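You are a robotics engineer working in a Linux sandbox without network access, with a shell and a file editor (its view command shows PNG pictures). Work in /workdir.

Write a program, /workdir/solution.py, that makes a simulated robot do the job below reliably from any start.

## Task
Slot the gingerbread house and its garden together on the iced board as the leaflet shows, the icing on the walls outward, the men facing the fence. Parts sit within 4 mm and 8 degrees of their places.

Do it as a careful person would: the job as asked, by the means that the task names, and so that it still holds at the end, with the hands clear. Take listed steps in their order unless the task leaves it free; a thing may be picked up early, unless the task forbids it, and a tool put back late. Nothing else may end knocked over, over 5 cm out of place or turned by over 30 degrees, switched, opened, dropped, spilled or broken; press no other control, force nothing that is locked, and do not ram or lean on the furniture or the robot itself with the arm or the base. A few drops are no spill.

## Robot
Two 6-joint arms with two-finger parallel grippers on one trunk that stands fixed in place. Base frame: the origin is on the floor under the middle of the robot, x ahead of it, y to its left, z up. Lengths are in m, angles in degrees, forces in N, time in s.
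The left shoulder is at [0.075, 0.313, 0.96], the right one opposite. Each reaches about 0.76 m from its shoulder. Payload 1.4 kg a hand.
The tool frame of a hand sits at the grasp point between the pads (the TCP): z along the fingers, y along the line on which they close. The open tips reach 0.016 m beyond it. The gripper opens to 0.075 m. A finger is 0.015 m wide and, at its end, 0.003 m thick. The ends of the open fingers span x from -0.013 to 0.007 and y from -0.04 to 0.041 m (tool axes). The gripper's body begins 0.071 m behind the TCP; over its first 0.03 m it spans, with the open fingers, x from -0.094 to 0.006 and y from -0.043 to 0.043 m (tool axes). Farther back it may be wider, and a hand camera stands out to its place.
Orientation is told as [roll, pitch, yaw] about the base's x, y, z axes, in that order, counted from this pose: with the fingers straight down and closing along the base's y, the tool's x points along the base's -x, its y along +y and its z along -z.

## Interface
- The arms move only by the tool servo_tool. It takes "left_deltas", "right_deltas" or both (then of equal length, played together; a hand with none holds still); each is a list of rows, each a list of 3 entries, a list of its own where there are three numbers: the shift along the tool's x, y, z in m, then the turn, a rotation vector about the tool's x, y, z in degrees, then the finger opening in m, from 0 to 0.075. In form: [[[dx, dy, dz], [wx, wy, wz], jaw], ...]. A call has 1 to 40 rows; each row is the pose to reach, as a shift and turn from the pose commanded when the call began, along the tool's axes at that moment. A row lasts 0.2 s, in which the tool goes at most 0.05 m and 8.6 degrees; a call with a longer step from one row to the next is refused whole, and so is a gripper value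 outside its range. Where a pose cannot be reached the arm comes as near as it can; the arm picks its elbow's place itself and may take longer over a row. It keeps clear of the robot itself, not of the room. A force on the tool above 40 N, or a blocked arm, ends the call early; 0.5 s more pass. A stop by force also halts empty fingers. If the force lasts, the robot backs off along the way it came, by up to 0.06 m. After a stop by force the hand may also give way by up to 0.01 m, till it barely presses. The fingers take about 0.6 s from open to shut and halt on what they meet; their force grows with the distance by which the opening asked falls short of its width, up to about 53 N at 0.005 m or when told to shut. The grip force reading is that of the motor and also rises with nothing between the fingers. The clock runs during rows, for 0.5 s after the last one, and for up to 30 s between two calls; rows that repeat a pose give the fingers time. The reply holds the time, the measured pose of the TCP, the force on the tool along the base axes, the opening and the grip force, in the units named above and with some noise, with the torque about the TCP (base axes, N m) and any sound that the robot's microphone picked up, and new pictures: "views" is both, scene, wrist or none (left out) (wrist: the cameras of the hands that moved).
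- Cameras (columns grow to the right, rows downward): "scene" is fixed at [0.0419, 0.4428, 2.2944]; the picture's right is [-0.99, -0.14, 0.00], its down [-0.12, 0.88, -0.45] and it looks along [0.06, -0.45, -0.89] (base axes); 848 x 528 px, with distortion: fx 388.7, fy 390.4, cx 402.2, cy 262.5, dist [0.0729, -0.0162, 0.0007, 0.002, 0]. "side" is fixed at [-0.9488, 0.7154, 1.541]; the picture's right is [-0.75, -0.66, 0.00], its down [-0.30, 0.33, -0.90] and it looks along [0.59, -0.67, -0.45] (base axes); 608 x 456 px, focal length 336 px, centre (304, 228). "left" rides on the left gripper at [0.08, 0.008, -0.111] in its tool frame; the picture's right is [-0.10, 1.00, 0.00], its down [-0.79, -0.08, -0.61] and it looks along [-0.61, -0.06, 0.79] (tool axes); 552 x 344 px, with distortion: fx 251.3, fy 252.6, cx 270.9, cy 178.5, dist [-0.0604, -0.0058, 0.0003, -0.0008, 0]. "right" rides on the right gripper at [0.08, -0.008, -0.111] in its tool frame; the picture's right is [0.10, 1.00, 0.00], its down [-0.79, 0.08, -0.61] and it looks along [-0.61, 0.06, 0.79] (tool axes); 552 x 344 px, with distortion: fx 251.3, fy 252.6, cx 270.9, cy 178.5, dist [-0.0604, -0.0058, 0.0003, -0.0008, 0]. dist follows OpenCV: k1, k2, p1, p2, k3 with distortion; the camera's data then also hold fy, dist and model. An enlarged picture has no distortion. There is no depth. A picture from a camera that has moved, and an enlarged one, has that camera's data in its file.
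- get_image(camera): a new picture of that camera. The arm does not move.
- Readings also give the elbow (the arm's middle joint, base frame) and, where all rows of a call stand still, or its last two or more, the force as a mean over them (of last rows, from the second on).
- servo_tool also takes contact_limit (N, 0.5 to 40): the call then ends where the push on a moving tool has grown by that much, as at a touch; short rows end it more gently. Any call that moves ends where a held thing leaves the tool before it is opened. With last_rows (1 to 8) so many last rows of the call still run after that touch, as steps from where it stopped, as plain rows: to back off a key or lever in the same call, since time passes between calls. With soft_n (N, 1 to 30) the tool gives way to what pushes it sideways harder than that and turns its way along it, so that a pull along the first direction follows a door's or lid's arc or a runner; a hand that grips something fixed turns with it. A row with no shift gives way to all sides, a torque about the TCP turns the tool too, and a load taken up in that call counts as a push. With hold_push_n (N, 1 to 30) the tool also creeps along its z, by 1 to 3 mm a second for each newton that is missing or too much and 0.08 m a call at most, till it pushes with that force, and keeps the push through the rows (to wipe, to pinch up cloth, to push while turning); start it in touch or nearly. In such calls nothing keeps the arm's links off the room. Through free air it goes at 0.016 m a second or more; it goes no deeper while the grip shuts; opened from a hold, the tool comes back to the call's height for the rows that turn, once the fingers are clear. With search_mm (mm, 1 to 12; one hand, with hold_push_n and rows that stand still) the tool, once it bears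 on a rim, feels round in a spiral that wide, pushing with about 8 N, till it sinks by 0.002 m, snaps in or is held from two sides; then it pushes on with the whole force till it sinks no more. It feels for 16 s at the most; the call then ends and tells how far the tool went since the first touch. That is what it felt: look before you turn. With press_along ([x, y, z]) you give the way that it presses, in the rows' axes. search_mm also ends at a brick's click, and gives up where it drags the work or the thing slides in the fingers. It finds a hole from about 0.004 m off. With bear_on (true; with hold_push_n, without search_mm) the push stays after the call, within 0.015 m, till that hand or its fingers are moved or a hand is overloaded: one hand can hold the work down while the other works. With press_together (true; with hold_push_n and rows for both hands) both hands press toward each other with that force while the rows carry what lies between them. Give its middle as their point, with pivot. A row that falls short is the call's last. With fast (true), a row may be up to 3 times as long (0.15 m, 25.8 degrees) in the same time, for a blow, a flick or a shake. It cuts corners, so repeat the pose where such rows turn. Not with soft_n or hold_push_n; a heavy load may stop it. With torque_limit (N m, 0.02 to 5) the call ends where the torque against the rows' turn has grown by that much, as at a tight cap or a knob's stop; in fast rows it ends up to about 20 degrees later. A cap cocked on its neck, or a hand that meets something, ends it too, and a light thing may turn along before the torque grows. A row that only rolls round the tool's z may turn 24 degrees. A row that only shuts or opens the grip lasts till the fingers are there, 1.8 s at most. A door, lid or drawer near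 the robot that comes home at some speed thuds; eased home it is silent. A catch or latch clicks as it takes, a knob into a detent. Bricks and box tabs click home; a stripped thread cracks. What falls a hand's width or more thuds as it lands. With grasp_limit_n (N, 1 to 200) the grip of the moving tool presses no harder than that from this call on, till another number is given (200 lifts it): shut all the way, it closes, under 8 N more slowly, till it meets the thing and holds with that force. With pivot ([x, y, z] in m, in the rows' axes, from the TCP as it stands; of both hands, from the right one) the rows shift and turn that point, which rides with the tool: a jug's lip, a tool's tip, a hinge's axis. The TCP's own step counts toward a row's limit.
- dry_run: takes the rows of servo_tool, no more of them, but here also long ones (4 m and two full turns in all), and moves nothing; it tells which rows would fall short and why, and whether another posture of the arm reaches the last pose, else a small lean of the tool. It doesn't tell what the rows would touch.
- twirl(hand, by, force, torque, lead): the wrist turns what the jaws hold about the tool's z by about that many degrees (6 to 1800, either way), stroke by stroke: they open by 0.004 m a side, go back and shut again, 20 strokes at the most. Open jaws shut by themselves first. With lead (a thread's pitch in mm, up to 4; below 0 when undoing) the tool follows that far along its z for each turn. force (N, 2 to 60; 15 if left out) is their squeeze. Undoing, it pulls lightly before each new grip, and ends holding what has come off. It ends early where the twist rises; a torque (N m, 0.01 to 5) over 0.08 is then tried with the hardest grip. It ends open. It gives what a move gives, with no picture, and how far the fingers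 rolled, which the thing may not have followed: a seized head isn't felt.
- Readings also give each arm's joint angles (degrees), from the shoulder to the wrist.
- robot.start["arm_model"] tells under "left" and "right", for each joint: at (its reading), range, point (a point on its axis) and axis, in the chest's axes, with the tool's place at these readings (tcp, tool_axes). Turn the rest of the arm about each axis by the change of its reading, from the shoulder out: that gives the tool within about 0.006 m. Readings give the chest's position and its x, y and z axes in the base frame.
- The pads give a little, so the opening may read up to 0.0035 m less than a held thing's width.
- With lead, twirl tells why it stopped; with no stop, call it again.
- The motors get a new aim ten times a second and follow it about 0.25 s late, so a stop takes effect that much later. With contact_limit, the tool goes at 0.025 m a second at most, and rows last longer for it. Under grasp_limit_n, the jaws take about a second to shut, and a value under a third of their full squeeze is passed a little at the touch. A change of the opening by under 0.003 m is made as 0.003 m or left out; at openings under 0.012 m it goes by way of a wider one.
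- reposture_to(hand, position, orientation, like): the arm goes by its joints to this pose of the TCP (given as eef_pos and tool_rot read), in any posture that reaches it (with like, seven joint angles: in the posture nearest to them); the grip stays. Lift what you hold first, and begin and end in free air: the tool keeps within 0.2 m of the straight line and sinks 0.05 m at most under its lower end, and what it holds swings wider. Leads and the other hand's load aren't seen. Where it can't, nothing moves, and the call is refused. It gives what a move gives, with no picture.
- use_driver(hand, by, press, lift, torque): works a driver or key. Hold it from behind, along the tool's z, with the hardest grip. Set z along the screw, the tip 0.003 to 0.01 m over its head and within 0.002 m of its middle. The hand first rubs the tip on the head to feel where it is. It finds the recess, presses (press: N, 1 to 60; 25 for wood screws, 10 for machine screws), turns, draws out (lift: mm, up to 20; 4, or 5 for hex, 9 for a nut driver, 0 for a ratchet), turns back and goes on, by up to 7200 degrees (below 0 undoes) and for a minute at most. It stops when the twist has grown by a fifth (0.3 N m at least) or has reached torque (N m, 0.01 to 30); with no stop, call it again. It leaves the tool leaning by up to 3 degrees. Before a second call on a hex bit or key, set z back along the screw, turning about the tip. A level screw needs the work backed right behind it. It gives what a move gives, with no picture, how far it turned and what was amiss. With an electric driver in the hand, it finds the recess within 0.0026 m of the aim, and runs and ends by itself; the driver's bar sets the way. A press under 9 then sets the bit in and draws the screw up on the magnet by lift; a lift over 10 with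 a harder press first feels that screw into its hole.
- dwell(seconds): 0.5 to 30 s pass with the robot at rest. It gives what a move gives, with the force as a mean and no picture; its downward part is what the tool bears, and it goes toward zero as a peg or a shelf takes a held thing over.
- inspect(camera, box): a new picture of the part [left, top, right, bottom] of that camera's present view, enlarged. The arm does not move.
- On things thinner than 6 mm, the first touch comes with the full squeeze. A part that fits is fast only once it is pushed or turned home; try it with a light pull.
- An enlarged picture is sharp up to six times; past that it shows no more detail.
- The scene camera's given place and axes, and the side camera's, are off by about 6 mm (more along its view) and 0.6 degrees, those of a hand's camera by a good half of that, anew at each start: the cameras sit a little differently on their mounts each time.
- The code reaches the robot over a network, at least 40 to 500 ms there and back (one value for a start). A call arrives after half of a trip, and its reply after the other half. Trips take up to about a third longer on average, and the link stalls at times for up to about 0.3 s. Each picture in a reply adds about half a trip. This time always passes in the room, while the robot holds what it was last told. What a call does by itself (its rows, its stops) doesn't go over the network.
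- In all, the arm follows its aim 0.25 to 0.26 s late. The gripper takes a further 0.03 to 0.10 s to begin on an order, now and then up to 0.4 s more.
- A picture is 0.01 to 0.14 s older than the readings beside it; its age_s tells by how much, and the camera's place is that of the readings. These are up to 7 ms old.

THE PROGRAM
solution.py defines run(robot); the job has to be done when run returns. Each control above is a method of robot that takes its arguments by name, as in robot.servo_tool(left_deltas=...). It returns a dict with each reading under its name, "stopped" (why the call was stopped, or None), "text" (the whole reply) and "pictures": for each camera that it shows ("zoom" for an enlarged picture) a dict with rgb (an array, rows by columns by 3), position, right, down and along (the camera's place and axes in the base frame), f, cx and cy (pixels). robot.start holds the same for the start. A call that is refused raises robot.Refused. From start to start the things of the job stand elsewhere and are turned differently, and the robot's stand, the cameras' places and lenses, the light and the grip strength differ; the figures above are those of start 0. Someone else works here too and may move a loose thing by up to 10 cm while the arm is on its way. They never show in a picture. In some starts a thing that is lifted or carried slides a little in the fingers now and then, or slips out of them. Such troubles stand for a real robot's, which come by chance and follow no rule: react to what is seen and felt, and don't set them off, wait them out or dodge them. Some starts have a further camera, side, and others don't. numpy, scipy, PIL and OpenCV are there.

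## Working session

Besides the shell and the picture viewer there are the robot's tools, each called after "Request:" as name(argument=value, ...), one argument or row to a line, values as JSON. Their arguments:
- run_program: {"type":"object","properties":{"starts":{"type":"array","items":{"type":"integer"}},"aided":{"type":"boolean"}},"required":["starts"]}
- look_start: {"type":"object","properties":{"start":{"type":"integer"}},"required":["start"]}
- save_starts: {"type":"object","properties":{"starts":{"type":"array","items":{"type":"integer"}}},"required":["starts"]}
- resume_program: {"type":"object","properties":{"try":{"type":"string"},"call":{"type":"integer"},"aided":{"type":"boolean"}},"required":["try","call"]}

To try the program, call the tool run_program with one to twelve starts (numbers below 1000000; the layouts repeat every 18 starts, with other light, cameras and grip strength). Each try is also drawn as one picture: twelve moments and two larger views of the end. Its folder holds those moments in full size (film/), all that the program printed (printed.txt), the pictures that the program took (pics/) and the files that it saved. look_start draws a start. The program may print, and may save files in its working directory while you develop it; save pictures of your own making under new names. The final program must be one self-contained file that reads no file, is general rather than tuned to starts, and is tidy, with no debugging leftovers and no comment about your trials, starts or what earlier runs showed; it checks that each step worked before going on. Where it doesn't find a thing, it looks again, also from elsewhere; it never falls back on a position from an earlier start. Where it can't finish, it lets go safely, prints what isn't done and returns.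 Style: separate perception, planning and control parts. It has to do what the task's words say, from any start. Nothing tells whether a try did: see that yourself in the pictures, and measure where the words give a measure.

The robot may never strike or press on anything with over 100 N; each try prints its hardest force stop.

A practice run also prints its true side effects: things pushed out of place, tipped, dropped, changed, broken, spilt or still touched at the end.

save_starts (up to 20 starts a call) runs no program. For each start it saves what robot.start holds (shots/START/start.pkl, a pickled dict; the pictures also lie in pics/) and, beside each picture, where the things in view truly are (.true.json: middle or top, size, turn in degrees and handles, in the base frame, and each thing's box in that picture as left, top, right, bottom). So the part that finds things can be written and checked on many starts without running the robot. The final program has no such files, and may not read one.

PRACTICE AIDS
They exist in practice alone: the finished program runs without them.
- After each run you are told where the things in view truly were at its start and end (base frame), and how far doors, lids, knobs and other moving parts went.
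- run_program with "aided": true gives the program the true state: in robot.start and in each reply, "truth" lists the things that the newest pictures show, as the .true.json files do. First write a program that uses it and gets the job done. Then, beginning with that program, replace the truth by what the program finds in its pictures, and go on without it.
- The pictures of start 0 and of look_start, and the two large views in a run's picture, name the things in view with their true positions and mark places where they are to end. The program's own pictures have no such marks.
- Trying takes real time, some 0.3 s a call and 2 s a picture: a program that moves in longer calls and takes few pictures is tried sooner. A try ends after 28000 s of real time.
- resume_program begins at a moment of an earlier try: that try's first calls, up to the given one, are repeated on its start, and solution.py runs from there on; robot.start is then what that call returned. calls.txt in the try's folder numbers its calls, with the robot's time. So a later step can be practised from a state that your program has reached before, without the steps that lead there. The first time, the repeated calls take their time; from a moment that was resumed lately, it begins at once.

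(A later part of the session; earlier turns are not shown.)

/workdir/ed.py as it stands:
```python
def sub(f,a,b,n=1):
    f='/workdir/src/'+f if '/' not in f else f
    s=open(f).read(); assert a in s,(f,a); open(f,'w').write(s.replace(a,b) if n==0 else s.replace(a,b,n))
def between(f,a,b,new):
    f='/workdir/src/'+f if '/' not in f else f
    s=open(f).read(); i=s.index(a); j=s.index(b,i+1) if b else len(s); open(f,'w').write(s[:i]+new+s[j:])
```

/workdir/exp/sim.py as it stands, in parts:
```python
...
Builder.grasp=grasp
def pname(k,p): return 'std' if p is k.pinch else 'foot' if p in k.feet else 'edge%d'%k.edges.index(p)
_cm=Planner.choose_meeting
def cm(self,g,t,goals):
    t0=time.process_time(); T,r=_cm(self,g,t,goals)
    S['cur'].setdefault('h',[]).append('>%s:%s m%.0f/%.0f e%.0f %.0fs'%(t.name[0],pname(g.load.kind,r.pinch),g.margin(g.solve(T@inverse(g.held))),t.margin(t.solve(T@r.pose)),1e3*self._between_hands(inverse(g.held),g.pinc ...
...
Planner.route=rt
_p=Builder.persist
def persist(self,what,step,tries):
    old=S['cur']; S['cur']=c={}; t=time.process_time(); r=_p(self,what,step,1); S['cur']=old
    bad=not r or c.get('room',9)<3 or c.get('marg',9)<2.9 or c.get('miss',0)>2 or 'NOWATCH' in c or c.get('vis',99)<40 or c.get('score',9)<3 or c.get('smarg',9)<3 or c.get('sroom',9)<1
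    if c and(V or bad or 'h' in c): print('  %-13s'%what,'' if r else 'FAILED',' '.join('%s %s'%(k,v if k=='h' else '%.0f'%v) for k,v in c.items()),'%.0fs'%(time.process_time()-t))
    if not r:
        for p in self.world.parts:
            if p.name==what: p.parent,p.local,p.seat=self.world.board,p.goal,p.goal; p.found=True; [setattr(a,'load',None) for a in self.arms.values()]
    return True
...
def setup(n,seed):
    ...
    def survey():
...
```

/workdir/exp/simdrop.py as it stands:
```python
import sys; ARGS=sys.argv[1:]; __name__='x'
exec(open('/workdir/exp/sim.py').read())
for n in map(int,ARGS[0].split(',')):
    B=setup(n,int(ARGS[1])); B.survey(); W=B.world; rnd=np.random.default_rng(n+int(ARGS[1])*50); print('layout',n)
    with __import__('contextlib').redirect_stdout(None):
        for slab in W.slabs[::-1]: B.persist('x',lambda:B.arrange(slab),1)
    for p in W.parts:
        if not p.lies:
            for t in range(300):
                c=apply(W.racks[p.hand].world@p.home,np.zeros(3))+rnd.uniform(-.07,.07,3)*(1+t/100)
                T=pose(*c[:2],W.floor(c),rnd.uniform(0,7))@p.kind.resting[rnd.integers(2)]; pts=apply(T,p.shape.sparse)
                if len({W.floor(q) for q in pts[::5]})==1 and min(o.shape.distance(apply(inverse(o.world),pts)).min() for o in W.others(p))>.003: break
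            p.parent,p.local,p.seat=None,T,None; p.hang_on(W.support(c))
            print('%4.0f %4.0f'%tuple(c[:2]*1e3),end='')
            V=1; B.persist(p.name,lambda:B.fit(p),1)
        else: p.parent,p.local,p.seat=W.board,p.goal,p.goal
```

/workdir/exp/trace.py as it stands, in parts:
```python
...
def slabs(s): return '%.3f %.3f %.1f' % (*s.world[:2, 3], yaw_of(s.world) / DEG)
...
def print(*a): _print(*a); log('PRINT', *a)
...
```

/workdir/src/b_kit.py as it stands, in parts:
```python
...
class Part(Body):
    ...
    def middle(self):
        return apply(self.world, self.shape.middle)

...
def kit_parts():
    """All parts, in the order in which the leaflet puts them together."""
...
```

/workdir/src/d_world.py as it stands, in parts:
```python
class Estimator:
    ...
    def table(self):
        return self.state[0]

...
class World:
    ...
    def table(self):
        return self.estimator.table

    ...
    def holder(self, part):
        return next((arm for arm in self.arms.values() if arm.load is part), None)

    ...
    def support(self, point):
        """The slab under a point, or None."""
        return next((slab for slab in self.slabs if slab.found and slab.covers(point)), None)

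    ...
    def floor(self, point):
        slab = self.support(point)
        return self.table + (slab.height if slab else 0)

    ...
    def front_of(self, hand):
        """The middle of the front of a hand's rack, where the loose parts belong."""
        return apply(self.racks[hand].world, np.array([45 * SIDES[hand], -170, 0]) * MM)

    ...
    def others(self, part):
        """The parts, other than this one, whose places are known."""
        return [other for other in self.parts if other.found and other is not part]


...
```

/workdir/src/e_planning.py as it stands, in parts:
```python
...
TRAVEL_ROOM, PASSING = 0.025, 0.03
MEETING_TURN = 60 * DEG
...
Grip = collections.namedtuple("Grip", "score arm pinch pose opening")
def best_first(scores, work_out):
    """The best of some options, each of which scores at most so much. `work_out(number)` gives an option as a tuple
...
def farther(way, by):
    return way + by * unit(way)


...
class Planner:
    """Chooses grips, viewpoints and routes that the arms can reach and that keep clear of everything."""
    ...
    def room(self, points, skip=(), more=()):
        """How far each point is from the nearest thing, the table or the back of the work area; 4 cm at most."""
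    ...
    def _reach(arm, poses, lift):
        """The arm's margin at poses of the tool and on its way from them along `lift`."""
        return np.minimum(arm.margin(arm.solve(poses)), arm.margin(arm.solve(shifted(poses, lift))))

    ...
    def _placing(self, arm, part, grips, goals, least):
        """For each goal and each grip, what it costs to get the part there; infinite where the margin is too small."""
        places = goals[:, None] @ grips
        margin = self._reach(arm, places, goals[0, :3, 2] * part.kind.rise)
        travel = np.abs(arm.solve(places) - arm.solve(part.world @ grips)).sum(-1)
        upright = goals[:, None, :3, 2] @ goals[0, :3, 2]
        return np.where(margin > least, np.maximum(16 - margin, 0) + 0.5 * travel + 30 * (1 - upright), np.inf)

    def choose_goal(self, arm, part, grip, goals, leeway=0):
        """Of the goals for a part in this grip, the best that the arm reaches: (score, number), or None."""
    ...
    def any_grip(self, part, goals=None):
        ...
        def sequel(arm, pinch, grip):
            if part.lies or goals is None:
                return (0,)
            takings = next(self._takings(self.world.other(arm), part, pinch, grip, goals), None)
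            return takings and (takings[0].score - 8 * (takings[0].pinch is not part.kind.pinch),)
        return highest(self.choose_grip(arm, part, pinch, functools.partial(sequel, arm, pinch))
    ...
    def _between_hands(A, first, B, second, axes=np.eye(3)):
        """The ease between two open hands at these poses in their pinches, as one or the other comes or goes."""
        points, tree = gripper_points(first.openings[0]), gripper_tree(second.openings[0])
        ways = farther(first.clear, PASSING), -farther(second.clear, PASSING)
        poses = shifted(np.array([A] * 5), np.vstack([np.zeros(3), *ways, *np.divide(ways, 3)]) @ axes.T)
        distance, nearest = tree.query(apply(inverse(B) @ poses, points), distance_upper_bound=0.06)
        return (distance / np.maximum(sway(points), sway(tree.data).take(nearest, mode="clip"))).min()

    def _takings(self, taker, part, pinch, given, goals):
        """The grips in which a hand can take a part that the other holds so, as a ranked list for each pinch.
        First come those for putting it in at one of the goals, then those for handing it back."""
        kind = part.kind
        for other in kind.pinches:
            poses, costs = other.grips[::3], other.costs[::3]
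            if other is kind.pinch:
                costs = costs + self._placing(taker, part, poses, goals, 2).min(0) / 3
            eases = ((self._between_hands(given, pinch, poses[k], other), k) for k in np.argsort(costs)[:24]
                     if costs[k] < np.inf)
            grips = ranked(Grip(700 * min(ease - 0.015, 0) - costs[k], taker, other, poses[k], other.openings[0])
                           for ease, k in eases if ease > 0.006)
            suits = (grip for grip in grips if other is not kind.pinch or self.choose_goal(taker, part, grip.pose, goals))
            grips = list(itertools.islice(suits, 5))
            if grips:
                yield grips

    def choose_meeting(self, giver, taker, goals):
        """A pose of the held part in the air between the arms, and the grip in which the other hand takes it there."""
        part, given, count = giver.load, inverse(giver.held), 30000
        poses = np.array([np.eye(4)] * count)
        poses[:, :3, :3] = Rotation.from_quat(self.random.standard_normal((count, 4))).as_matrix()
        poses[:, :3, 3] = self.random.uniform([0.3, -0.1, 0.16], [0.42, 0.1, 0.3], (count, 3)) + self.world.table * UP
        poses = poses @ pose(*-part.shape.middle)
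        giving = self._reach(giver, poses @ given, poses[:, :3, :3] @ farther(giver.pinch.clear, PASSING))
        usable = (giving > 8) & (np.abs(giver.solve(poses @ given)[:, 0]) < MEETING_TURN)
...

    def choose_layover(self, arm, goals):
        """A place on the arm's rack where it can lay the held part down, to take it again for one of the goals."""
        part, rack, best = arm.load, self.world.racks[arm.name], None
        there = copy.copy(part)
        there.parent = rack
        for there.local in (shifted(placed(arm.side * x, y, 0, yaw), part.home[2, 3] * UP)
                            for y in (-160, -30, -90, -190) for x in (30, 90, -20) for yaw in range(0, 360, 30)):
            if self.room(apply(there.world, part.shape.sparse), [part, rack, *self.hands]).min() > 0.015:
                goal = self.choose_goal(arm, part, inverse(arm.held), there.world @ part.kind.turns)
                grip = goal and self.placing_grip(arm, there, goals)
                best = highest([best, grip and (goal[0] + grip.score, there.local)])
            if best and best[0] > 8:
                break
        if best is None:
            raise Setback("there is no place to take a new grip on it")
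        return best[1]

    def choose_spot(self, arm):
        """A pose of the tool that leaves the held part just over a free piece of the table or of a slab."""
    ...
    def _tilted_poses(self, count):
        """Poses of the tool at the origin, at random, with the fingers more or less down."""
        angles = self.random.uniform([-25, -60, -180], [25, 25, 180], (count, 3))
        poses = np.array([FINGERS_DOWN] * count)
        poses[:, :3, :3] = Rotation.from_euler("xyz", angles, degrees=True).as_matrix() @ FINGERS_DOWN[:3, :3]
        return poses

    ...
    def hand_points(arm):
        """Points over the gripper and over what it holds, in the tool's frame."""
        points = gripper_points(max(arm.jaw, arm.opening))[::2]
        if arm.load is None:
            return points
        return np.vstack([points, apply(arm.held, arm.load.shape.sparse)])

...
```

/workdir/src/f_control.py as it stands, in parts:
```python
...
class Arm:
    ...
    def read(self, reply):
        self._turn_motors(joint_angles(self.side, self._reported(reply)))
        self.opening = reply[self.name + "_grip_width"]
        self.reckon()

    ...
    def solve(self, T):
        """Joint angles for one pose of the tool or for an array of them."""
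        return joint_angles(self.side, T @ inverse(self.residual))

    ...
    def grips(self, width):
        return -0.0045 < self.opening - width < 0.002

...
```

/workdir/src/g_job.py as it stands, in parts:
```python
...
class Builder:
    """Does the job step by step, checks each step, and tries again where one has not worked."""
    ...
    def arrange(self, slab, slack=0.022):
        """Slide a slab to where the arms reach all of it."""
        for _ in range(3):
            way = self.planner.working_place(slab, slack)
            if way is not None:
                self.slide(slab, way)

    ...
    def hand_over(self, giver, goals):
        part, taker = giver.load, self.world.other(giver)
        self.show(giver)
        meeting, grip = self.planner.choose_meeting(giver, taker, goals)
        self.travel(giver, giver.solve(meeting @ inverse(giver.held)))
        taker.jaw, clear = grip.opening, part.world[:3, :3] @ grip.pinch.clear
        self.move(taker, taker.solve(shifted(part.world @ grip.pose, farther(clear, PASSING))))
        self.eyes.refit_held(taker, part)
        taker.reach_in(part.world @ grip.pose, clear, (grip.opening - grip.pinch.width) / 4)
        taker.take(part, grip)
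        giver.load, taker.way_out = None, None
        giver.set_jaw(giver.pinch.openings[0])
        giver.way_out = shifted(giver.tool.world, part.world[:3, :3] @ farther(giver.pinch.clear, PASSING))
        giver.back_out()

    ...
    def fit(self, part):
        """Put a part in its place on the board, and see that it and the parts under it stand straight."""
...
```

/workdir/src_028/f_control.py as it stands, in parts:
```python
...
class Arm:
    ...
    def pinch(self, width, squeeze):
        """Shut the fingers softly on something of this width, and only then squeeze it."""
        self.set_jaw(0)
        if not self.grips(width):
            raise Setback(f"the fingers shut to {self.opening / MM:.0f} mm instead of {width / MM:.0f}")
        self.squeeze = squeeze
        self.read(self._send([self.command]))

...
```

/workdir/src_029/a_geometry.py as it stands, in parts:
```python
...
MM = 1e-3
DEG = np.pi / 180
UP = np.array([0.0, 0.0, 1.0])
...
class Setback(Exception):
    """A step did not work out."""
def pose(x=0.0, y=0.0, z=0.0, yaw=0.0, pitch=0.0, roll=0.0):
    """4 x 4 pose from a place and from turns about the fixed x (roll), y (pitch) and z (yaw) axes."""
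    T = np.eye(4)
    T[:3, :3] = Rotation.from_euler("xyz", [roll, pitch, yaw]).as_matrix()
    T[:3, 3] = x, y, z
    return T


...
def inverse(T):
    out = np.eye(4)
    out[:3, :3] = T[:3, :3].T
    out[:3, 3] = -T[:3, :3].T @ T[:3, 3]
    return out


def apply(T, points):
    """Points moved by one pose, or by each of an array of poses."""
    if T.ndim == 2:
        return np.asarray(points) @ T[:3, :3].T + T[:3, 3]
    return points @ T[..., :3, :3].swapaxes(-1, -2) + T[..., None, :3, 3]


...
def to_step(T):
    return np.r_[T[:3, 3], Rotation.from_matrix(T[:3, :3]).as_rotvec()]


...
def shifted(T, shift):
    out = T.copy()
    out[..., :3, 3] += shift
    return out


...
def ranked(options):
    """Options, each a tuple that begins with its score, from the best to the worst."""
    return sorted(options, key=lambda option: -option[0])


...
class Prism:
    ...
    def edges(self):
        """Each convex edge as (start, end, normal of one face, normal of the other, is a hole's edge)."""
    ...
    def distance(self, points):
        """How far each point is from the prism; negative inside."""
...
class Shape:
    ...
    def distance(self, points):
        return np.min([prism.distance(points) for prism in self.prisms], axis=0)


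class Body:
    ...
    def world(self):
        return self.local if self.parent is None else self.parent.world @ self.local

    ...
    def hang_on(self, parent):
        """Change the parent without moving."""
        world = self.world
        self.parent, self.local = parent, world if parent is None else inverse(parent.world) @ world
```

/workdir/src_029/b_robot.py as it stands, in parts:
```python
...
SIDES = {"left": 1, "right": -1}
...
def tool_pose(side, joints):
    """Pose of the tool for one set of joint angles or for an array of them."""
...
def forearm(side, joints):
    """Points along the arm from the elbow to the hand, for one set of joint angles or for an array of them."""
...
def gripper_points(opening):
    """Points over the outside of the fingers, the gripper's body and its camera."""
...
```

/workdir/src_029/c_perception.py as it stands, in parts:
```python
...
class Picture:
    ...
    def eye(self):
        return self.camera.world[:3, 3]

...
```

```bash
cd /workdir; python - <<'E'
from ed import *
sub('/workdir/exp/sim.py',"def pname(k,p): return 'std' if p is k.pinch else 'foot' if p in k.feet else 'edge%d'%k.edges.index(p)","def pname(k,p): return 'std' if p is k.pinch else ('edge%d' if p.dip else 'face%d')%k.pinches.index(p)")
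sub('/workdir/exp/sim.py',"_p=Builder.persist\n","""def sfind(self,part):
    if part.local is not None and getattr(part,'laid',0):
        c=part.middle; part.parent=None; part.local=pose(*c[:2],self.world.floor(c),1.)@part.kind.resting[min(1,len(part.kind.resting)-1)]; part.hang_on(self.world.support(c)); part.laid=0
    part.found=True
Builder.find=sfind
_pd=Builder.put_down
def pd(self,arm):
    p=arm.load; _pd(self,arm); p.laid=1; S['cur'].setdefault('h',[]).append('PUT %s %s'%(p.name,p.middle[:2]/MM))
Builder.put_down=pd
_p=Builder.persist
""")
sub('/workdir/exp/sim.py',"r=_p(self,what,step,1)","r=_p(self,what,step,S.get('tries',1))")
sub('/workdir/exp/simdrop.py',"V=1; B","V=1; S['tries']=3; B")
sub('/workdir/exp/simdrop.py',"p.kind.resting[rnd.integers(2)]","p.kind.resting[1+rnd.integers(2)]")
E
cat > /tmp/a.py <<'E'
import time; t=time.time()
exec(open('/workdir/lib.py').read())
P=kit_parts(); print(time.time()-t)
for p in P[::2]+[P[9]]:
    print(p.name,[ (len(q.grips), np.unique(np.round(q.grips[:,[0,2],3]*1e3),axis=0)[:3].astype(int).tolist() if not q.dip else '') for q in p.kind.pinches[1:]])
E
OMP_NUM_THREADS=1 python /tmp/a.py | cut -c1-420; (OMP_NUM_THREADS=1 python exp/simdrop.py 3 1 > /tmp/o1 2>&1 & OMP_NUM_THREADS=1 python exp/simdrop.py 9 2 > /tmp/o2 2>&1; wait); cat /tmp/o1 /tmp/o2 | sed -E 's/(room|marg|miss|face|vis|slants|smarg|sroom|rel|open|lean) -?[0-9]+ ?//g' | cut -c1-220
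```

```text
5.362638473510742
door gable [(114, [[-37, 4], [1, 4], [37, 4]]), (38, [[52, 4]]), (38, [[-52, 4]]), (114, [[52, 15], [52, 42], [52, 67]]), (114, [[-52, 15], [-52, 42], [-52, 67]]), (38, [[23, 113]]), (38, [[-22, 115]]), (56, ''), (56, '')]
left wall [(114, [[-24, 4], [0, 4], [24, 4]]), (38, [[48, 4]]), (38, [[-48, 4]]), (114, [[48, 13], [48, 37], [48, 59]]), (114, [[-48, 13], [-48, 37], [-48, 59]]), (38, [[48, 68]]), (38, [[-48, 68]]), (28, ''), (28, ''), (56, ''), (56, '')]
door [(114, [[-7, 5], [1, 5], [7, 5]]), (38, [[8, 5]]), (38, [[-8, 5]]), (114, [[8, 10], [8, 27], [8, 42]]), (114, [[-8, 10], [-8, 27], [-8, 42]]), (38, [[7, 50]]), (38, [[-5, 51]]), (68, ''), (68, ''), (34, ''), (34, '')]
right roof []
short tree [(114, [[-7, 4], [0, 4], [7, 4]]), (38, [[10, 4]]), (38, [[-10, 4]]), (38, [[22, 24]]), (38, [[-22, 24]]), (38, [[10, 62]]), (38, [[-9, 64]]), (34, ''), (34, ''), (25, ''), (25, ''), (31, ''), (31, '')]
left man [(114, [[-8, 4], [1, 4], [8, 4]]), (38, [[11, 4]]), (38, [[-11, 4]]), (38, [[20, 48]]), (38, [[-20, 48]]), (38, [[5, 72]]), (38, [[-5, 72]]), (34, ''), (34, ''), (32, ''), (32, ''), (25, ''), (25, '')]
left fence [(114, [[-25, 4], [1, 4], [25, 4]]), (38, [[34, 4]]), (38, [[-34, 4]]), (114, [[34, 9], [34, 21], [34, 31]]), (114, [[-34, 9], [-34, 21], [-34, 31]]), (38, [[32, 37]]), (38, [[-31, 39]]), (136, ''), (136, '')]
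left post [(102, ''), (102, '')]
tall tree [(114, [[-10, 4], [9, 4], [10, 4]]), (38, [[22, 12]]), (38, [[-22, 12]]), (38, [[22, 12]]), (38, [[-22, 12]]), (38, [[0, 79]]), (38, [[0, 79]]), (34, ''), (34, ''), (31, ''), (31, ''), (31, ''), (31, '')]
layout 3
 604  368  door gable     score 8 h ['l:edge9', '>r:std m19/40 e14 0s'] 3s
 610 -306  window gable   score 5 h ['r:edge9', '>l:face1 m35/33 e21 0s', '>r:std m18/21 einf 0s'] 4s
 473  329  left wall      score 12 h ['l:edge8', '>r:std m22/39 e17 0s'] 4s
 477 -383  right wall     score 7 h ['r:edge8', '>l:face4 m31/45 e8 1s', '>r:std m18/43 e20 0s'] 20s
 425  192door: no hand holds it the right way
door: no hand holds it the right way
door: no hand holds it the right way
  door          FAILED score 4 h ['l:edge8', '>r:face4 m18/18 e11 1s', '>l:face1 m24/46 e10 0s', '>r:face4 m48/32 e10 1s', '>l:face1 m18/41 e10 0s', '>r:face4 m37/33 e10 1s', '>l:face1 m20/30 e10 0s', '>r:face4 m45/22 e1
 580  227  short tree     score 4 h ['l:edge12', '>r:face1 m40/41 e17 0s', '>l:std m28/16 e11 0s'] 7s
 493 -269  tall tree      score 14 h ['r:edge8', '>l:std m18/35 e24 0s'] 3s
 414  223  left man       score 12 h ['l:edge10', '>r:std m38/24 e15 0s'] 4s
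 503 -313  right man      score 8 h ['r:edge9', '>l:face1 m22/32 e16 0s', '>r:std m21/30 e29 0s'] 7s
 410  370  left fence     score 5 h ['l:edge9', '>r:face3 m19/31 e13 0s', '>l:std m26/25 e10 0s'] 8s
 331 -365  right fence    score 5 h ['r:edge9', '>l:face2 m24/35 e14 0s', '>r:std m28/33 e12 0s'] 6s
 372  260  left post      score 9 h ['l:edge1', '>r:std m43/20 e11 1s'] 10s
 413 -240  right post     score 9 h ['r:edge1', '>l:std m24/32 e10 0s'] 10s
layout 9
 609  217  door gable     score 9 h ['l:edge8', '>r:std m35/35 e12 0s'] 3s
 595 -250  window gable   score 4 h ['r:edge8', '>l:face1 m40/26 e26 0s', '>r:std m36/16 einf 0s'] 6s
 488  294  left wall      score 12 h ['l:edge9', '>r:std m28/17 e17 0s'] 4s
 451 -343  right wall     score 8 h ['r:edge9', '>l:std m31/21 e17 0s'] 8s
 370  217door: no hand holds it the right way
  door           score 7 h ['l:edge9', '>r:edge10 m26/16 e16 1s', '>l:face5 m34/21 e7 1s', '>r:face2 m26/37 e6 0s', '>l:std m18/38 e14 0s'] 27s
 574  150short tree: no hand holds it the right way
short tree: no hand holds it the right way
short tree: no hand holds it the right way
  short tree    FAILED score 4 h ['l:edge8', '>r:face6 m39/29 e13 1s', '>l:face1 m36/22 e27 0s', '>r:face5 m28/36 e6 1s', '>l:face1 m32/30 e6 0s', '>r:face5 m24/28 e6 1s', '>l:face1 m41/34 e6 0s', '>r:face5 m23/28 e6 1s'
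 552 -211  tall tree      score 9 h ['r:edge9', '>l:std m18/29 e14 0s'] 3s
 441  252  left man       score 14 h ['l:edge11', '>r:std m27/29 e19 0s'] 7s
 444 -282right man: no hand holds it the right way
right man: no hand holds it the right way
right man: no hand holds it the right way
  right man     FAILED score 6 h ['r:edge10', '>l:face4 m29/17 e14 0s', '>r:face1 m29/47 e14 0s', '>l:face4 m47/26 e14 0s', '>r:face1 m26/45 e14 0s', '>l:face4 m45/26 e14 0s', '>r:face1 m21/28 e14 0s', '>l:face4 m49/31 e
 369  341  left fence     score 5 h ['l:edge8', '>r:face3 m20/16 e12 0s', '>l:std m32/23 e10 0s'] 12s
 318 -402  right fence    score 5 h ['r:edge9', '>l:face3 m25/12 e13 0s', '>r:std m29/37 e16 0s'] 15s
 441  233  left post      score 13 h ['l:edge2', '>r:std m28/40 e15 0s'] 7s
 338 -267  right post     score 7 h ['r:edge1', '>l:edge2 m18/24 e18 0s', '>r:std m18/32 e14 0s'] 12s
```

```bash
cd /workdir; python - <<'E'
from ed import *
f='e_planning.py'
between(f,'    def _takings','    def choose_meeting','''    def _takings(self, taker, part, pinch, given, goals):
        """The grips in which a hand can take a part that the other holds so, as a ranked list for each pinch.
        First come those for putting it in at one of the goals. Then, if the other hand can do that, those that leave
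        it the top of the part, or else those that leave it the foot."""
        own, *others = part.kind.pinches
        if self._placing(self.world.other(taker), part, own.grips, goals, 2).min() > 20:
            others.sort(key=lambda each: -each.way[2])
        for rank, other in enumerate([own, *others]):
            poses, costs = other.grips[::3], other.costs[::3]
            costs = costs + (self._placing(taker, part, poses, goals, 2).min(0) / 3 if other is own else 4 + 4 * rank)
            eases = ((self._between_hands(given, pinch, poses[k], other), k) for k in np.argsort(costs)[:24]
                     if costs[k] < np.inf)
            grips = ranked(Grip(700 * min(ease - 0.015, 0) - costs[k], taker, other, poses[k], other.openings[0])
                           for ease, k in eases if ease > 0.006)
            suits = (grip for grip in grips if other is not own or self.choose_goal(taker, part, grip.pose, goals))
            grips = list(itertools.islice(suits, 5))
            if grips:
                yield grips

''')
sub(f,"return takings and (takings[0].score - 8 * (takings[0].pinch is not part.kind.pinch),)","return takings and takings[0]")
E
(OMP_NUM_THREADS=1 python exp/simdrop.py 3,5 1 > /tmp/o1 2>&1 & OMP_NUM_THREADS=1 python exp/simdrop.py 9,12 2 > /tmp/o2 2>&1; wait); cat /tmp/o1 /tmp/o2 | sed -E 's/(room|marg|miss|face|vis|slants|smarg|sroom|rel|open|lean) -?[0-9]+ ?//g; s/ m[0-9]+\/[0-9]+//g; s/ [0-9]s//g' | tr -d "'" | cut -c1-170
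```

```text
layout 3
 604  368  door gable     score 8 h [l:edge9, >r:std e14]
 610 -306  window gable   score 5 h [r:edge9, >l:face1 e21, >r:std einf]
 473  329  left wall      score 12 h [l:edge8, >r:std e17]
 477 -383  right wall     score 6 h [r:edge10, >l:face1 e17, >r:std e29] 18s
 425  192  door           score 3 h [l:edge8, >r:face1 e14, >l:std e14] 16s
 580  227  short tree     score 4 h [l:edge12, >r:face1 e18, >l:std e10]
 493 -269  tall tree      score 14 h [r:edge8, >l:std e24]
 414  223  left man       score 12 h [l:edge10, >r:std e15]
 503 -313  right man      score 8 h [r:edge9, >l:face1 e16, >r:std e29]
 410  370  left fence     score 4 h [l:edge9, >r:face1 e18, >l:std e6]
 331 -365  right fence    score 4 h [r:edge9, >l:face1 e16, >r:std e16]
 372  260  left post      score 9 h [l:edge1, >r:std e10] 13s
 413 -240  right post     score 9 h [r:edge1, >l:std e10] 13s
layout 5
 610  267  door gable     score 13 h [l:edge8, >r:std e17]
 591 -459  window gable   score 4 h [r:edge8, >l:std e8]
 473  325  left wall      score 12 h [l:edge9, >r:std e17]
 457 -317  right wall     score 6 h [r:edge11, >l:face1 e12, >r:std e28] 16s
 465  273  door           score 5 h [l:edge9, >r:face1 e10, >l:std e14] 28s
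 507  271  short tree     score 5 h [l:edge13, >r:face1 e15, >l:std e11] 19s
 571 -201  tall tree      score 2 h [r:edge8, >l:std e13]
 499  254  left man       score 12 h [l:edge10, >r:std e13]
 466 -237  right man      score 8 h [r:edge8, >l:face1 e17, >r:std e29]
 330  279  left fence     score 9 h [l:edge9, >r:std e7]
 367 -415  right fence    score 4 h [r:edge9, >l:face1 e18, >r:std e15] 10s
 414  212  left post      score 9 h [l:edge2, >r:std e11] 12s
 441 -234  right post     score 9 h [r:edge1, >l:std e10] 11s
layout 9
 609  217  door gable     score 9 h [l:edge8, >r:std e12]
 595 -250  window gable   score 4 h [r:edge8, >l:face1 e26, >r:std einf]
 488  294  left wall      score 12 h [l:edge9, >r:std e17]
 451 -343  right wall     score 8 h [r:edge9, >l:std e17]
 370  217  door           score 5 h [l:edge9, >r:face1 e11, >l:std e14] 22s
 574  150short tree: no hand holds it the right way
short tree: no hand holds it the right way
short tree: no hand holds it the right way
  short tree    FAILED score -16 h [l:edge8, >r:face6 e16, >l:face1 e25, >r:face6 e24, >l:face1 e24, >r:face6 e24, >l:face1 e24, >r:face6 e24, >l:face1 e24, >r:face6 e24,
 552 -211  tall tree      score 9 h [r:edge9, >l:std e14]
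 441  252  left man       score 14 h [l:edge11, >r:std e19]
 444 -282  right man      score 6 h [r:edge12, >l:face1 e15, >r:std e29]
 369  341  left fence     score 5 h [l:edge8, >r:std e7] 12s
 318 -402  right fence    score 4 h [r:edge9, >l:face1 e13, >r:std e15] 15s
 441  233  left post      score 13 h [l:edge2, >r:std e15]
 338 -267  right post     score 3 h [r:edge1, >l:edge2 e18, >r:std e14] 15s
layout 12
 562  318  door gable     score 10 h [l:edge8, >r:std e12]
 537 -477  window gable   score 13 h [r:edge9, >l:std e17]
 432  283  left wall      score 12 h [l:edge9, >r:std e17]
 392 -405  right wall     score 8 h [r:edge9, >l:std e17] 11s
 316  298  door           score 8 h [r:edge8, >l:std e15] 24s
 535  147  short tree     score 3 h [l:edge9, >r:face1 e11, >l:std e11] 13s
 536 -340  tall tree      score 14 h [r:edge11, >l:std e17]
 370  218  left man       score 14 h [l:edge11, >r:std e19]
 367 -307  right man      score 6 h [r:edge13, >l:face1 e15, >r:std e30] 11s
 311  341  left fence     score 9 h [l:edge8, >r:std e7] 16s
 333 -333  right fence    score 4 h [r:edge8, >l:face1 e12, >r:std e18] 18s
 293  244  left post      score 13 h [l:edge2, >r:std e15] 15s
 395 -240  right post     score 13 h [r:edge2, >l:std e15]
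```

```bash
cd /workdir; python - <<'E'
from ed import *
f='e_planning.py'
sub(f,"if self._placing(self.world.other(taker), part, own.grips, goals, 2).min() > 20:","if not any(self.choose_goal(self.world.other(taker), part, grip, goals) for grip in own.grips[::3]):")
E
cat > exp/simlean.py <<'E'
import sys; ARGS=sys.argv[1:]; __name__='x'
exec(open('/workdir/exp/sim.py').read())
# parts that lean on a neighbour or lie close beside one
for n in map(int,ARGS[0].split(',')):
    B=setup(n,int(ARGS[1])); B.survey(); W=B.world; rnd=np.random.default_rng(n+int(ARGS[1])*50); print('layout',n)
    with __import__('contextlib').redirect_stdout(None):
        for slab in W.slabs[::-1]: B.persist('x',lambda:B.arrange(slab),1)
    for p in W.parts:
        if not p.lies and p.found and p.seat is not None and 'post' not in p.name:
            rack=W.racks[p.hand]; H=rack.world@p.home
            for t in range(50):
                base=H@pose(*rnd.normal(0,.006,2),.012,rnd.normal(0,.2)); s=rnd.choice([-1,1])
                clear=lambda T:min(o.shape.distance(apply(inverse(o.world),apply(T,p.shape.sparse))).min() for o in W.others(p))>.0005
                if not clear(base): continue
                for a in range(0,91,3):
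                    T2=base@pose(z=.0035*np.sin(a*DEG),roll=s*a*DEG)
                    if not clear(T2): break
                    T=T2; ang=a
                if ang<90 or t>10: break
            p.parent,p.local,p.seat=None,T,None; p.hang_on(W.support(p.middle))
            print('%3d'%(s*ang),end='')
            V=1; S['tries']=4; B.persist(p.name,lambda:B.fit(p),1)
        elif not p.lies and p.seat is None: print('was put',end=''); V=1; B.persist(p.name,lambda:B.fit(p),1)
        else: p.parent,p.local,p.seat=W.board,p.goal,p.goal
E
(OMP_NUM_THREADS=1 python exp/simlean.py 3,5 1 > /tmp/o1 2>&1 & OMP_NUM_THREADS=1 python exp/simlean.py 9,12 2 > /tmp/o2 2>&1; wait); cat /tmp/o1 /tmp/o2 | sed -E 's/(room|marg|miss|face|vis|slants|smarg|sroom|rel|open|lean) -?[0-9]+ ?//g; s/ m[0-9]+\/[0-9]+//g; s/ [0-9]s//g' | tr -d "'" | cut -c1-170
```

```text
layout 3
 33  door gable     score 13
 36  window gable   score 11
 57  left wall      score 4 h [l:edge11, >r:face1 e13, >l:face2 e7, >r:std e11] 12s
 69right wall: no hand holds it the right way
right wall: no hand holds it the right way
right wall: no hand holds it the right way
  right wall     score 6 h [r:face6, >l:face1 e45, >r:face6 e32, >l:face1 e41, >r:face6 e32, >l:face1 e41, >r:face6 e32, >l:face1 e41, >r:face6 e32, >l:face1 e41, >r:face
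 72  door           score 2 h [l:edge9, >r:face1 e13, >l:std e14] 16s
 45  short tree     score 8 h [l:face7, >r:face1 e25, >l:std e13] 11s
 33tall tree: no grip reaches it
  tall tree      score 8 h [r:edge8, PUT right man [ 313.5 -400.6]]
 45  left man       score 5 h [l:face7, >r:face1 e33, >l:std e30]
was put  right man      score 8 h [r:edge13, >l:face1 e19, >r:std e29]
 90  left fence     score 4 h [l:edge9, >r:face1 e18, >l:std e6] 18s
 90  right fence    score 4 h [r:edge9, >l:face1 e18, >r:std e15] 16s
layout 5
 30  door gable     score 12
 42  window gable   score 9
 57  left wall      score 5 h [l:edge11, >r:face1 e13, >l:std e29]
 54right wall: no hand holds it the right way
right wall: no hand holds it the right way
  right wall     score 6 h [l:face7, >r:face6 e15, >l:face1 e45, >r:face6 e32, >l:face1 e41, >r:face6 e32, >l:face1 e41, >r:face6 e32, >l:face1 e41, >r:face6 e32, >l:face
 48  door           score 10
 48  short tree     score 3 h [l:edge13, >r:face1 e22, >l:std e13] 10s
 36tall tree: no grip reaches it
  tall tree      score 7 h [r:edge12, PUT right man [ 484.4 -324.2]]
 45  left man       score 4 h [l:edge9, >r:face1 e20, >l:std e30]
was put  right man      score 8 h [r:edge9, >l:face1 e16, >r:std e29]
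-90  left fence     score 9 h [l:edge8, >r:std e7] 20s
-90  right fence    score 4 h [r:edge8, >l:face1 e12, >r:std e16] 19s
layout 9
 39  door gable     score 12
 42  window gable   score 10
 51  left wall      score 4 h [l:edge11, >r:face1 e14, >l:std e29] 12s
 66  right wall     score 6 h [r:edge11, >l:std e13] 10s
 75  door           score 1 h [l:edge9, >r:face1 e9, >l:std e14] 14s
 39  short tree     score 6 h [l:face7, >r:face1 e25, >l:std e13] 11s
 54  tall tree      score 4 h [r:edge13, >l:face1 e18, >r:std e39]
 39  left man       score 9 h [r:std]
 45  right man      score 11
 90  left fence     score 5 h [l:edge9, >r:std e9] 12s
 90  right fence    score 4 h [r:edge9, >l:face1 e18, >r:std e15] 16s
layout 12
 42  door gable     score 11
 30  window gable   score 11
 48  left wall      score 5 h [l:edge11, >r:face1 e13, >l:face2 e7, >r:std e11] 16s
 54  right wall     score 8 h [l:face7, >r:face1 e45, >l:std e29] 13s
-90  door           score 6 h [l:edge8, >r:face1 e14, >l:std e14] 26s
 42  short tree     score 7 h [l:face7, >r:face1 e25, >l:std e13] 11s
 36  tall tree      score 2 h [r:edge13, >l:face1 e22, >r:std e39]
 45  left man       score 9 h [r:std]
 48  right man      score 6 h [r:edge9, >l:face1 e16, >r:std e30]
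-90  left fence     score 9 h [l:edge8, >r:std e7] 18s
 90  right fence    score 4 h [r:edge9, >l:face1 e18, >r:std e15] 18s
```

```bash
cd /workdir; cat > /tmp/d.py <<'E'
src=open('/workdir/exp/simlean.py').read().replace("# parts that lean","""_tk=Planner._takings
def tk(self,taker,part,pinch,given,goals):
    for g in _tk(self,taker,part,pinch,given,goals):
        if part.name=='right wall' and self.world.holder(part): print('     ',taker.name,pname(part.kind,pinch),to_step(given)[:3]*1e3,given[:3,0],given[:3,2],'->',pname(part.kind,g[0].pinch),[(round(x.score),x.pose[:3,0].round(1).tolist()) for x in g][:3])
        yield g
Planner._takings=tk
# parts that lean""").replace("for p in W.parts:","for p in W.parts[:4]:").replace("S['tries']=4","S['tries']=1")
exec(src)
E
OMP_NUM_THREADS=1 python /tmp/d.py 3 1 | cut -c1-200
```

```text
layout 3
 33  door gable     score 13 lean 10 open 31 room 18 marg 6 miss 0 face 92 vis 81 slants 2 smarg 24 sroom 24 rel 31 1s
 36  window gable   score 11 lean 15 open 31 room 18 marg 8 miss 0 face 82 vis 93 slants 1 smarg 28 sroom 24 rel 31 1s
 57  left wall      score 4 lean 25 open 16 h ['l:edge11', '>r:face1 m35/40 e13 0s', '>l:face2 m14/15 e7 1s', '>r:std m40/36 e11 1s'] room 8 marg 3 miss 0 face 87 vis 95 slants 1 smarg 27 sroom 40 rel
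 69      left face6 [47.5  0.  67.6] [-0.9  0.   0.4] [-0.4  0.  -0.9] -> face1 [(-8, [1.0, 0.0, 0.0]), (-9, [-1.0, -0.0, 0.1]), (-9, [-1.0, -0.0, -0.2])]
      right face1 [-0.  -0.   4.4] [-1.  -0.  -0.2] [-0.2 -0.   1. ] -> std [(-4, [-1.0, 0.0, -0.3])]
      right face1 [-0.  -0.   4.4] [-1.  -0.  -0.2] [-0.2 -0.   1. ] -> face6 [(-8, [-0.7, 0.0, 0.7]), (-9, [0.6, -0.0, -0.8]), (-9, [0.8, -0.0, -0.6])]
      left face6 [47.5  0.  67.6] [-0.7  0.   0.7] [-0.7  0.  -0.7] -> face1 [(-8, [1.0, 0.0, 0.0]), (-9, [-1.0, -0.0, 0.1]), (-9, [-1.0, -0.0, -0.2])]
      right face1 [-0.  -0.   4.4] [-1.  -0.  -0.2] [-0.2 -0.   1. ] -> std [(-4, [-1.0, 0.0, -0.3])]
      right face1 [-0.  -0.   4.4] [-1.  -0.  -0.2] [-0.2 -0.   1. ] -> face6 [(-8, [-0.7, 0.0, 0.7]), (-9, [0.6, -0.0, -0.8]), (-9, [0.8, -0.0, -0.6])]
right wall: no hand holds it the right way
  right wall    FAILED score 6 lean 20 open 16 h ['r:face6', '>l:face1 m20/23 e45 0s', '>r:face6 m28/33 e32 0s', '>l:face1 m31/34 e41 0s', '>r:face6 m36/35 e32 0s'] room 23 marg 13 miss 0 face 85 vis 
```

```bash
cd /workdir; grep -n "def ranked" -A8 src/a_geometry.py; python - <<'E'
from ed import *
f='e_planning.py'
between(f,'    def _takings','    def choose_layover','''    def _takings(self, part, given, goals):
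        """The grips in which the other hand can take a part from a given grip, as a ranked list for each pinch.
        First come those for putting it in at one of the goals. Then, if the giving hand can do that, those that
        leave it the top of the part, or else those that leave it the foot."""
        taker, (own, *others) = self.world.other(given.arm), part.kind.pinches
        if not any(self.choose_goal(given.arm, part, grip, goals) for grip in own.grips[::3]):
            others.sort(key=lambda each: -each.way[2])
        for rank, pinch in enumerate([own, *others]):
            poses, costs = pinch.grips[::2], pinch.costs[::2]
            costs = costs + (self._placing(taker, part, poses, goals, 2).min(0) / 3 if pinch is own else 4 + 4 * rank)
            eases = ((self._between_hands(given.pose, given.pinch, poses[k], pinch), k)
                     for k in np.argsort(costs)[:36] if costs[k] < np.inf)
            grips = ranked(Grip(700 * min(ease - 0.015, 0) - costs[k], taker, pinch, poses[k], pinch.openings[0])
                           for ease, k in eases if ease > 0.006)
            suits = (grip for grip in grips if pinch is not own or self.choose_goal(taker, part, grip.pose, goals))
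            grips = list(itertools.islice(suits, 8))
            if grips:
                yield grips

    def _meeting(self, part, given, taken):
        """The best pose in the air between the arms for a part to go from one grip to another: (score, pose, taken)."""
        poses, grips, count = np.array([np.eye(4)] * 30000), (given, taken), 30000
        poses[:, :3, :3] = Rotation.from_quat(self.random.standard_normal((count, 4))).as_matrix()
        poses[:, :3, 3] = self.random.uniform([0.3, -0.1, 0.16], [0.42, 0.1, 0.3], (count, 3)) + self.world.table * UP
        poses, margins = poses @ pose(*-part.shape.middle), np.full(count, 16.0)
        for _, arm, pinch, grip, _ in grips:
            reach = self._reach(arm, poses @ grip, poses[:, :3, :3] @ farther(pinch.clear, PASSING))
            usable = (reach > 8) & (np.abs(arm.solve(poses @ grip)[:, 0]) < MEETING_TURN)
            poses, margins = poses[usable], np.minimum(margins, reach)[usable]
        joints = {grip.arm: grip.arm.solve(poses @ grip.pose) for grip in grips}
        first, second = (forearm(arm.side, angles) for arm, angles in joints.items())
        apart = np.linalg.norm(first[:, :, None] - second[:, None], axis=-1).min((1, 2), initial=1)
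        travel = sum(np.abs(angles - arm.joints).sum(1) for arm, angles in joints.items())
        scores = np.where(apart > 0.13, taken.score + margins - 1.5 * travel, -np.inf)
        scores[np.argsort(-scores)[60:]] = -np.inf

        def work_out(number):
            T = poses[number]
            A, B = (tool_pose(arm.side, angles[number] - arm.offsets) for arm, angles in joints.items())
            by_motors = self._between_hands(A, given.pinch, B, taken.pinch, T[:3, :3])
            points = np.vstack([part.shape.sparse, *(apply(each.pose, gripper_points(each.opening)) for each in grips)])
            if by_motors > 0.004 and self.room(apply(T, points), [part, *self.hands]).min() > TRAVEL_ROOM:
                return scores[number] - 1000 * max(0.008 - by_motors, 0), T, taken
        return best_first(scores, work_out)

    def choose_meeting(self, giver, goals):
        """A pose of the held part in the air and the grip in which the other hand takes it there: if it can be,
        one for the goals, or one from which the part can be handed back for them."""
        part = giver.load
        given = Grip(0, giver, giver.pinch, inverse(giver.held), giver.pinch.openings[0])

        def leads_on(meeting):
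            grip = meeting[2]
            return grip.pinch is part.kind.pinch or any(each.pinch is part.kind.pinch and self._meeting(part, grip, each)
                                                        for each in next(self._takings(part, grip, goals), ()))
        for grips in self._takings(part, given, goals):
            meetings = ranked(filter(None, (self._meeting(part, given, grip) for grip in grips)))
            if meetings:
                return next(filter(leads_on, meetings), meetings[0])[1:]
        raise Setback("there is no way to hand it over")

''')
sub(f,"poses, grips, count = np.array([np.eye(4)] * 30000), (given, taken), 30000\n","grips, count = (given, taken), 30000\n        poses = np.array([np.eye(4)] * count)\n")
sub(f,"next(self._takings(self.world.other(arm), part, pinch, grip, goals), None)","next(self._takings(part, Grip(0, arm, pinch, grip, None), goals), None)")
sub('g_job.py',"choose_meeting(giver, taker, goals)","choose_meeting(giver, goals)")
sub('/workdir/exp/sim.py',"def cm(self,g,t,goals):\n    t0=time.process_time(); T,r=_cm(self,g,t,goals)","def cm(self,g,goals):\n    t0=time.process_time(); T,r=_cm(self,g,goals); t=r.arm")
E
(OMP_NUM_THREADS=1 python exp/simlean.py 3,5 1 > /tmp/o1 2>&1 & OMP_NUM_THREADS=1 python exp/simdrop.py 9,0 2 > /tmp/o2 2>&1; wait); cat /tmp/o1 /tmp/o2 | sed -E 's/(room|marg|miss|face|vis|slants|smarg|sroom|rel|open|lean) -?[0-9]+ ?//g; s/ m[0-9]+\/[0-9]+//g; s/ [0-9]s//g' | tr -d "'" | cut -c1-130
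```

```text
101:def ranked(options):
102-    """Options, each a tuple that begins with its score, from the best to the worst."""
103-    return sorted(options, key=lambda option: -option[0])
104-
105-
106-def highest(options):
107-    """The best of such options, or None. An option that is None does not count."""
108-    return max(filter(None, options), key=lambda option: option[0], default=None)
109-
layout 3
 33  door gable     score 13
 36  window gable   score 11
 57  left wall      score 4 h [l:edge11, >r:face1 e17, >l:std e34] 11s
 69  right wall     score 6 h [r:face6, >l:face1 e44, >r:std e29] 13s
 72  door           score 1 h [l:edge9, >r:face1 e13, >l:std e14] 21s
 45  short tree     score 8 h [l:face7, >r:face1 e25, >l:std e14] 13s
 33tall tree: no grip reaches it
  tall tree      score 8 h [r:edge8, PUT right man [ 499.4 -425.9]]
 45  left man       score 5 h [l:face7, >r:face1 e33, >l:std e34]
was put  right man      score 7 h [r:edge13, >l:face1 e14, >r:std e29] 12s
 90  left fence     score 5 h [l:edge9, >r:face1 e16, >l:std e9] 25s
 90  right fence    score 5 h [r:edge9, >l:face1 e12, >r:std e19] 25s
layout 5
 30  door gable     score 12
 42  window gable   score 9
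 57  left wall      score 5 h [l:edge11, >r:face1 e18, >l:std e35] 14s
 54  right wall     score 6 h [l:face7, >r:face6 einf, >l:face1 e45, >r:std e29] 17s
 48  door           score 10
 48  short tree     score 3 h [l:edge13, >r:face1 e21, >l:std e14] 13s
 36tall tree: no grip reaches it
  tall tree      score 7 h [r:edge12, PUT right man [246.4 254.5]]
 45  left man       score 4 h [l:edge9, >r:face1 e20, >l:std e30]
was putright man: no grip reaches it
right man: no grip reaches it
right man: no grip reaches it
right man: no grip reaches it
-90  left fence     score 9 h [l:edge8, >r:std e11] 28s
-90  right fence    score 5 h [r:edge8, >l:face1 e18, >r:std e15] 27s
layout 9
 609  217  door gable     score 10 h [l:edge8, >r:std e12]
 595 -250  window gable   score 4 h [r:edge8, >l:face1 e26, >r:std einf]
 488  294  left wall      score 11 h [l:edge9, >r:std e18] 11s
 451 -343  right wall     score 8 h [r:edge9, >l:std e17] 10s
 370  217  door           score 5 h [l:edge9, >r:face1 e11, >l:std e13] 35s
 574  150short tree: no hand holds it the right way
  short tree     score -15 h [l:edge8, >r:face6 e17, >l:face4 e7, >r:face5 e10, >l:std e7] 24s
 552 -211  tall tree      score 9 h [r:edge9, >l:std e14]
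 441  252  left man       score 15 h [l:edge11, >r:std e19] 10s
 444 -282  right man      score 6 h [r:edge12, >l:face1 e15, >r:std e29] 15s
 369  341  left fence     score 6 h [l:edge8, >r:std e8] 18s
 318 -402  right fence    score 4 h [r:edge9, >l:face1 e18, >r:std e15] 22s
 441  233  left post      score 13 h [l:edge2, >r:std e15] 12s
 338 -267  right post     score 4 h [r:edge1, >l:edge2 e18, >r:std e14] 19s
layout 0
 605  359  door gable     score 12 h [l:edge8, >r:std e17]
 597 -304  window gable   score 11 h [r:edge9, >l:std e13]
 447  342  left wall      score 9 h [l:edge8, >r:std e16]
 488 -349  right wall     score 12 h [r:edge8, >l:std e17]
 363  292  door           score 5 h [l:edge8, >r:face1 e13, >l:std e14] 47s
 559  210  short tree     score 5 h [l:edge12, >r:face1 e13, >l:std e15] 30s
 508 -255  tall tree      score 14 h [r:edge9, >l:std e16]
 379  302  left man       score 13 h [l:edge10, >r:std e15]
 418 -232  right man      score 11 h [r:edge10, >l:std e19]
 441  392  left fence     score 4 h [l:edge9, >r:face1 e15, >l:std e7] 19s
 430 -289  right fence    score 7 h [r:edge8, >l:std e8] 15s
 439  251  left post      score 13 h [l:edge2, >r:std e15] 20s
 413 -187  right post     score 14 h [r:edge1, >l:std e15] 20s
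```

```bash
cd /workdir; python - <<'E'
from ed import *
f='e_planning.py'
between(f,'    def choose_spot','    def _tilted_poses','''    def choose_spot(self, arm):
        """A pose of the tool that leaves the held part just over a free piece of a rack, or else of the table."""
        world, count, points = self.world, 2500, self.hand_points(arm)
        poses, (left, right) = self._tilted_poses(count), (world.front_of(hand)[1] for hand in SIDES)
        poses[:, :2, 3] = self.random.uniform([0.33, right - 0.06], [0.54, left + 0.06], (count, 2))
        floors = [world.support(T[:3, 3]) for T in poses]
        heights = 0.003 - apply(poses, points)[..., 2].min(1)
        poses[:, 2, 3] = heights + [world.floor(T[:3, 3]) for T in poses]
        costs = [0.05 if slab is None else np.inf if slab is world.board else 0 for slab in floors]
        scores = np.where(self._reach(arm, poses, UP * 0.05) > 8, -heights - costs, -np.inf)

        def work_out(number):
            room = self.room(apply(shifted(poses[number], UP * 0.03), points), [arm.load, *self.hands]).min()
            return (scores[number] - 4 * max(0.03 - room, 0), poses[number]) if room > 0.014 else None
        spot = best_first(scores, work_out)
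        if spot is None:
            raise Setback("there is no room to put it down")
        return spot[1]

''')
E
(OMP_NUM_THREADS=1 python exp/simlean.py 5 1 > /tmp/o1 2>&1 & OMP_NUM_THREADS=1 python exp/sim.py 2,13,6 2 > /tmp/o2 2>&1; wait); cat /tmp/o1 /tmp/o2 | sed -E 's/(room|marg|miss|face|vis|slants|smarg|sroom|rel|open|lean) -?[0-9]+ ?//g; s/ m[0-9]+\/[0-9]+//g; s/ [0-9]s//g' | tr -d "'" | cut -c1-130 | grep -v "gable\|wall\|fence"; ./exp.sh; cp -r src src_030
```

```text
layout 5
 48  door           score 10
 48  short tree     score 3 h [l:edge13, >r:face1 e21, >l:std e14] 14s
 36tall tree: no grip reaches it
  tall tree      score 7 h [r:edge12, PUT right man [ 340.7 -339. ]]
 45  left man       score 4 h [l:edge9, >r:face1 e21, >l:std e33]
was put  right man      score 8 h [r:edge9, >l:face1 e17, >r:std e29] 12s
layout 2
  ridge stick    score 7
  board          h [l(-40,40)t0 6/6]
layout 13
  ridge stick    score 11
  right rack     h [r(-5,-115)t-15 9/9]
  left rack      h [l(5,-115)t0 10/10]
  board          h [l(0,40)t-45 18/18]
  tall tree      score 10
  left rack      h [l(5,-88)t0 9/9]
  right rack     h [r(-5,-88)t22 9/9]
layout 6
  ridge stick    score 12
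  right rack     h [r(-5,-115)t0 8/8]
  left rack      h [l(5,-115)t0 9/9]
  board          h [l(0,40)t-38 20/20]
  left rack      h [l(5,-88)t0 9/9]
  right rack     h [r(-5,-88)t0 8/8]
```

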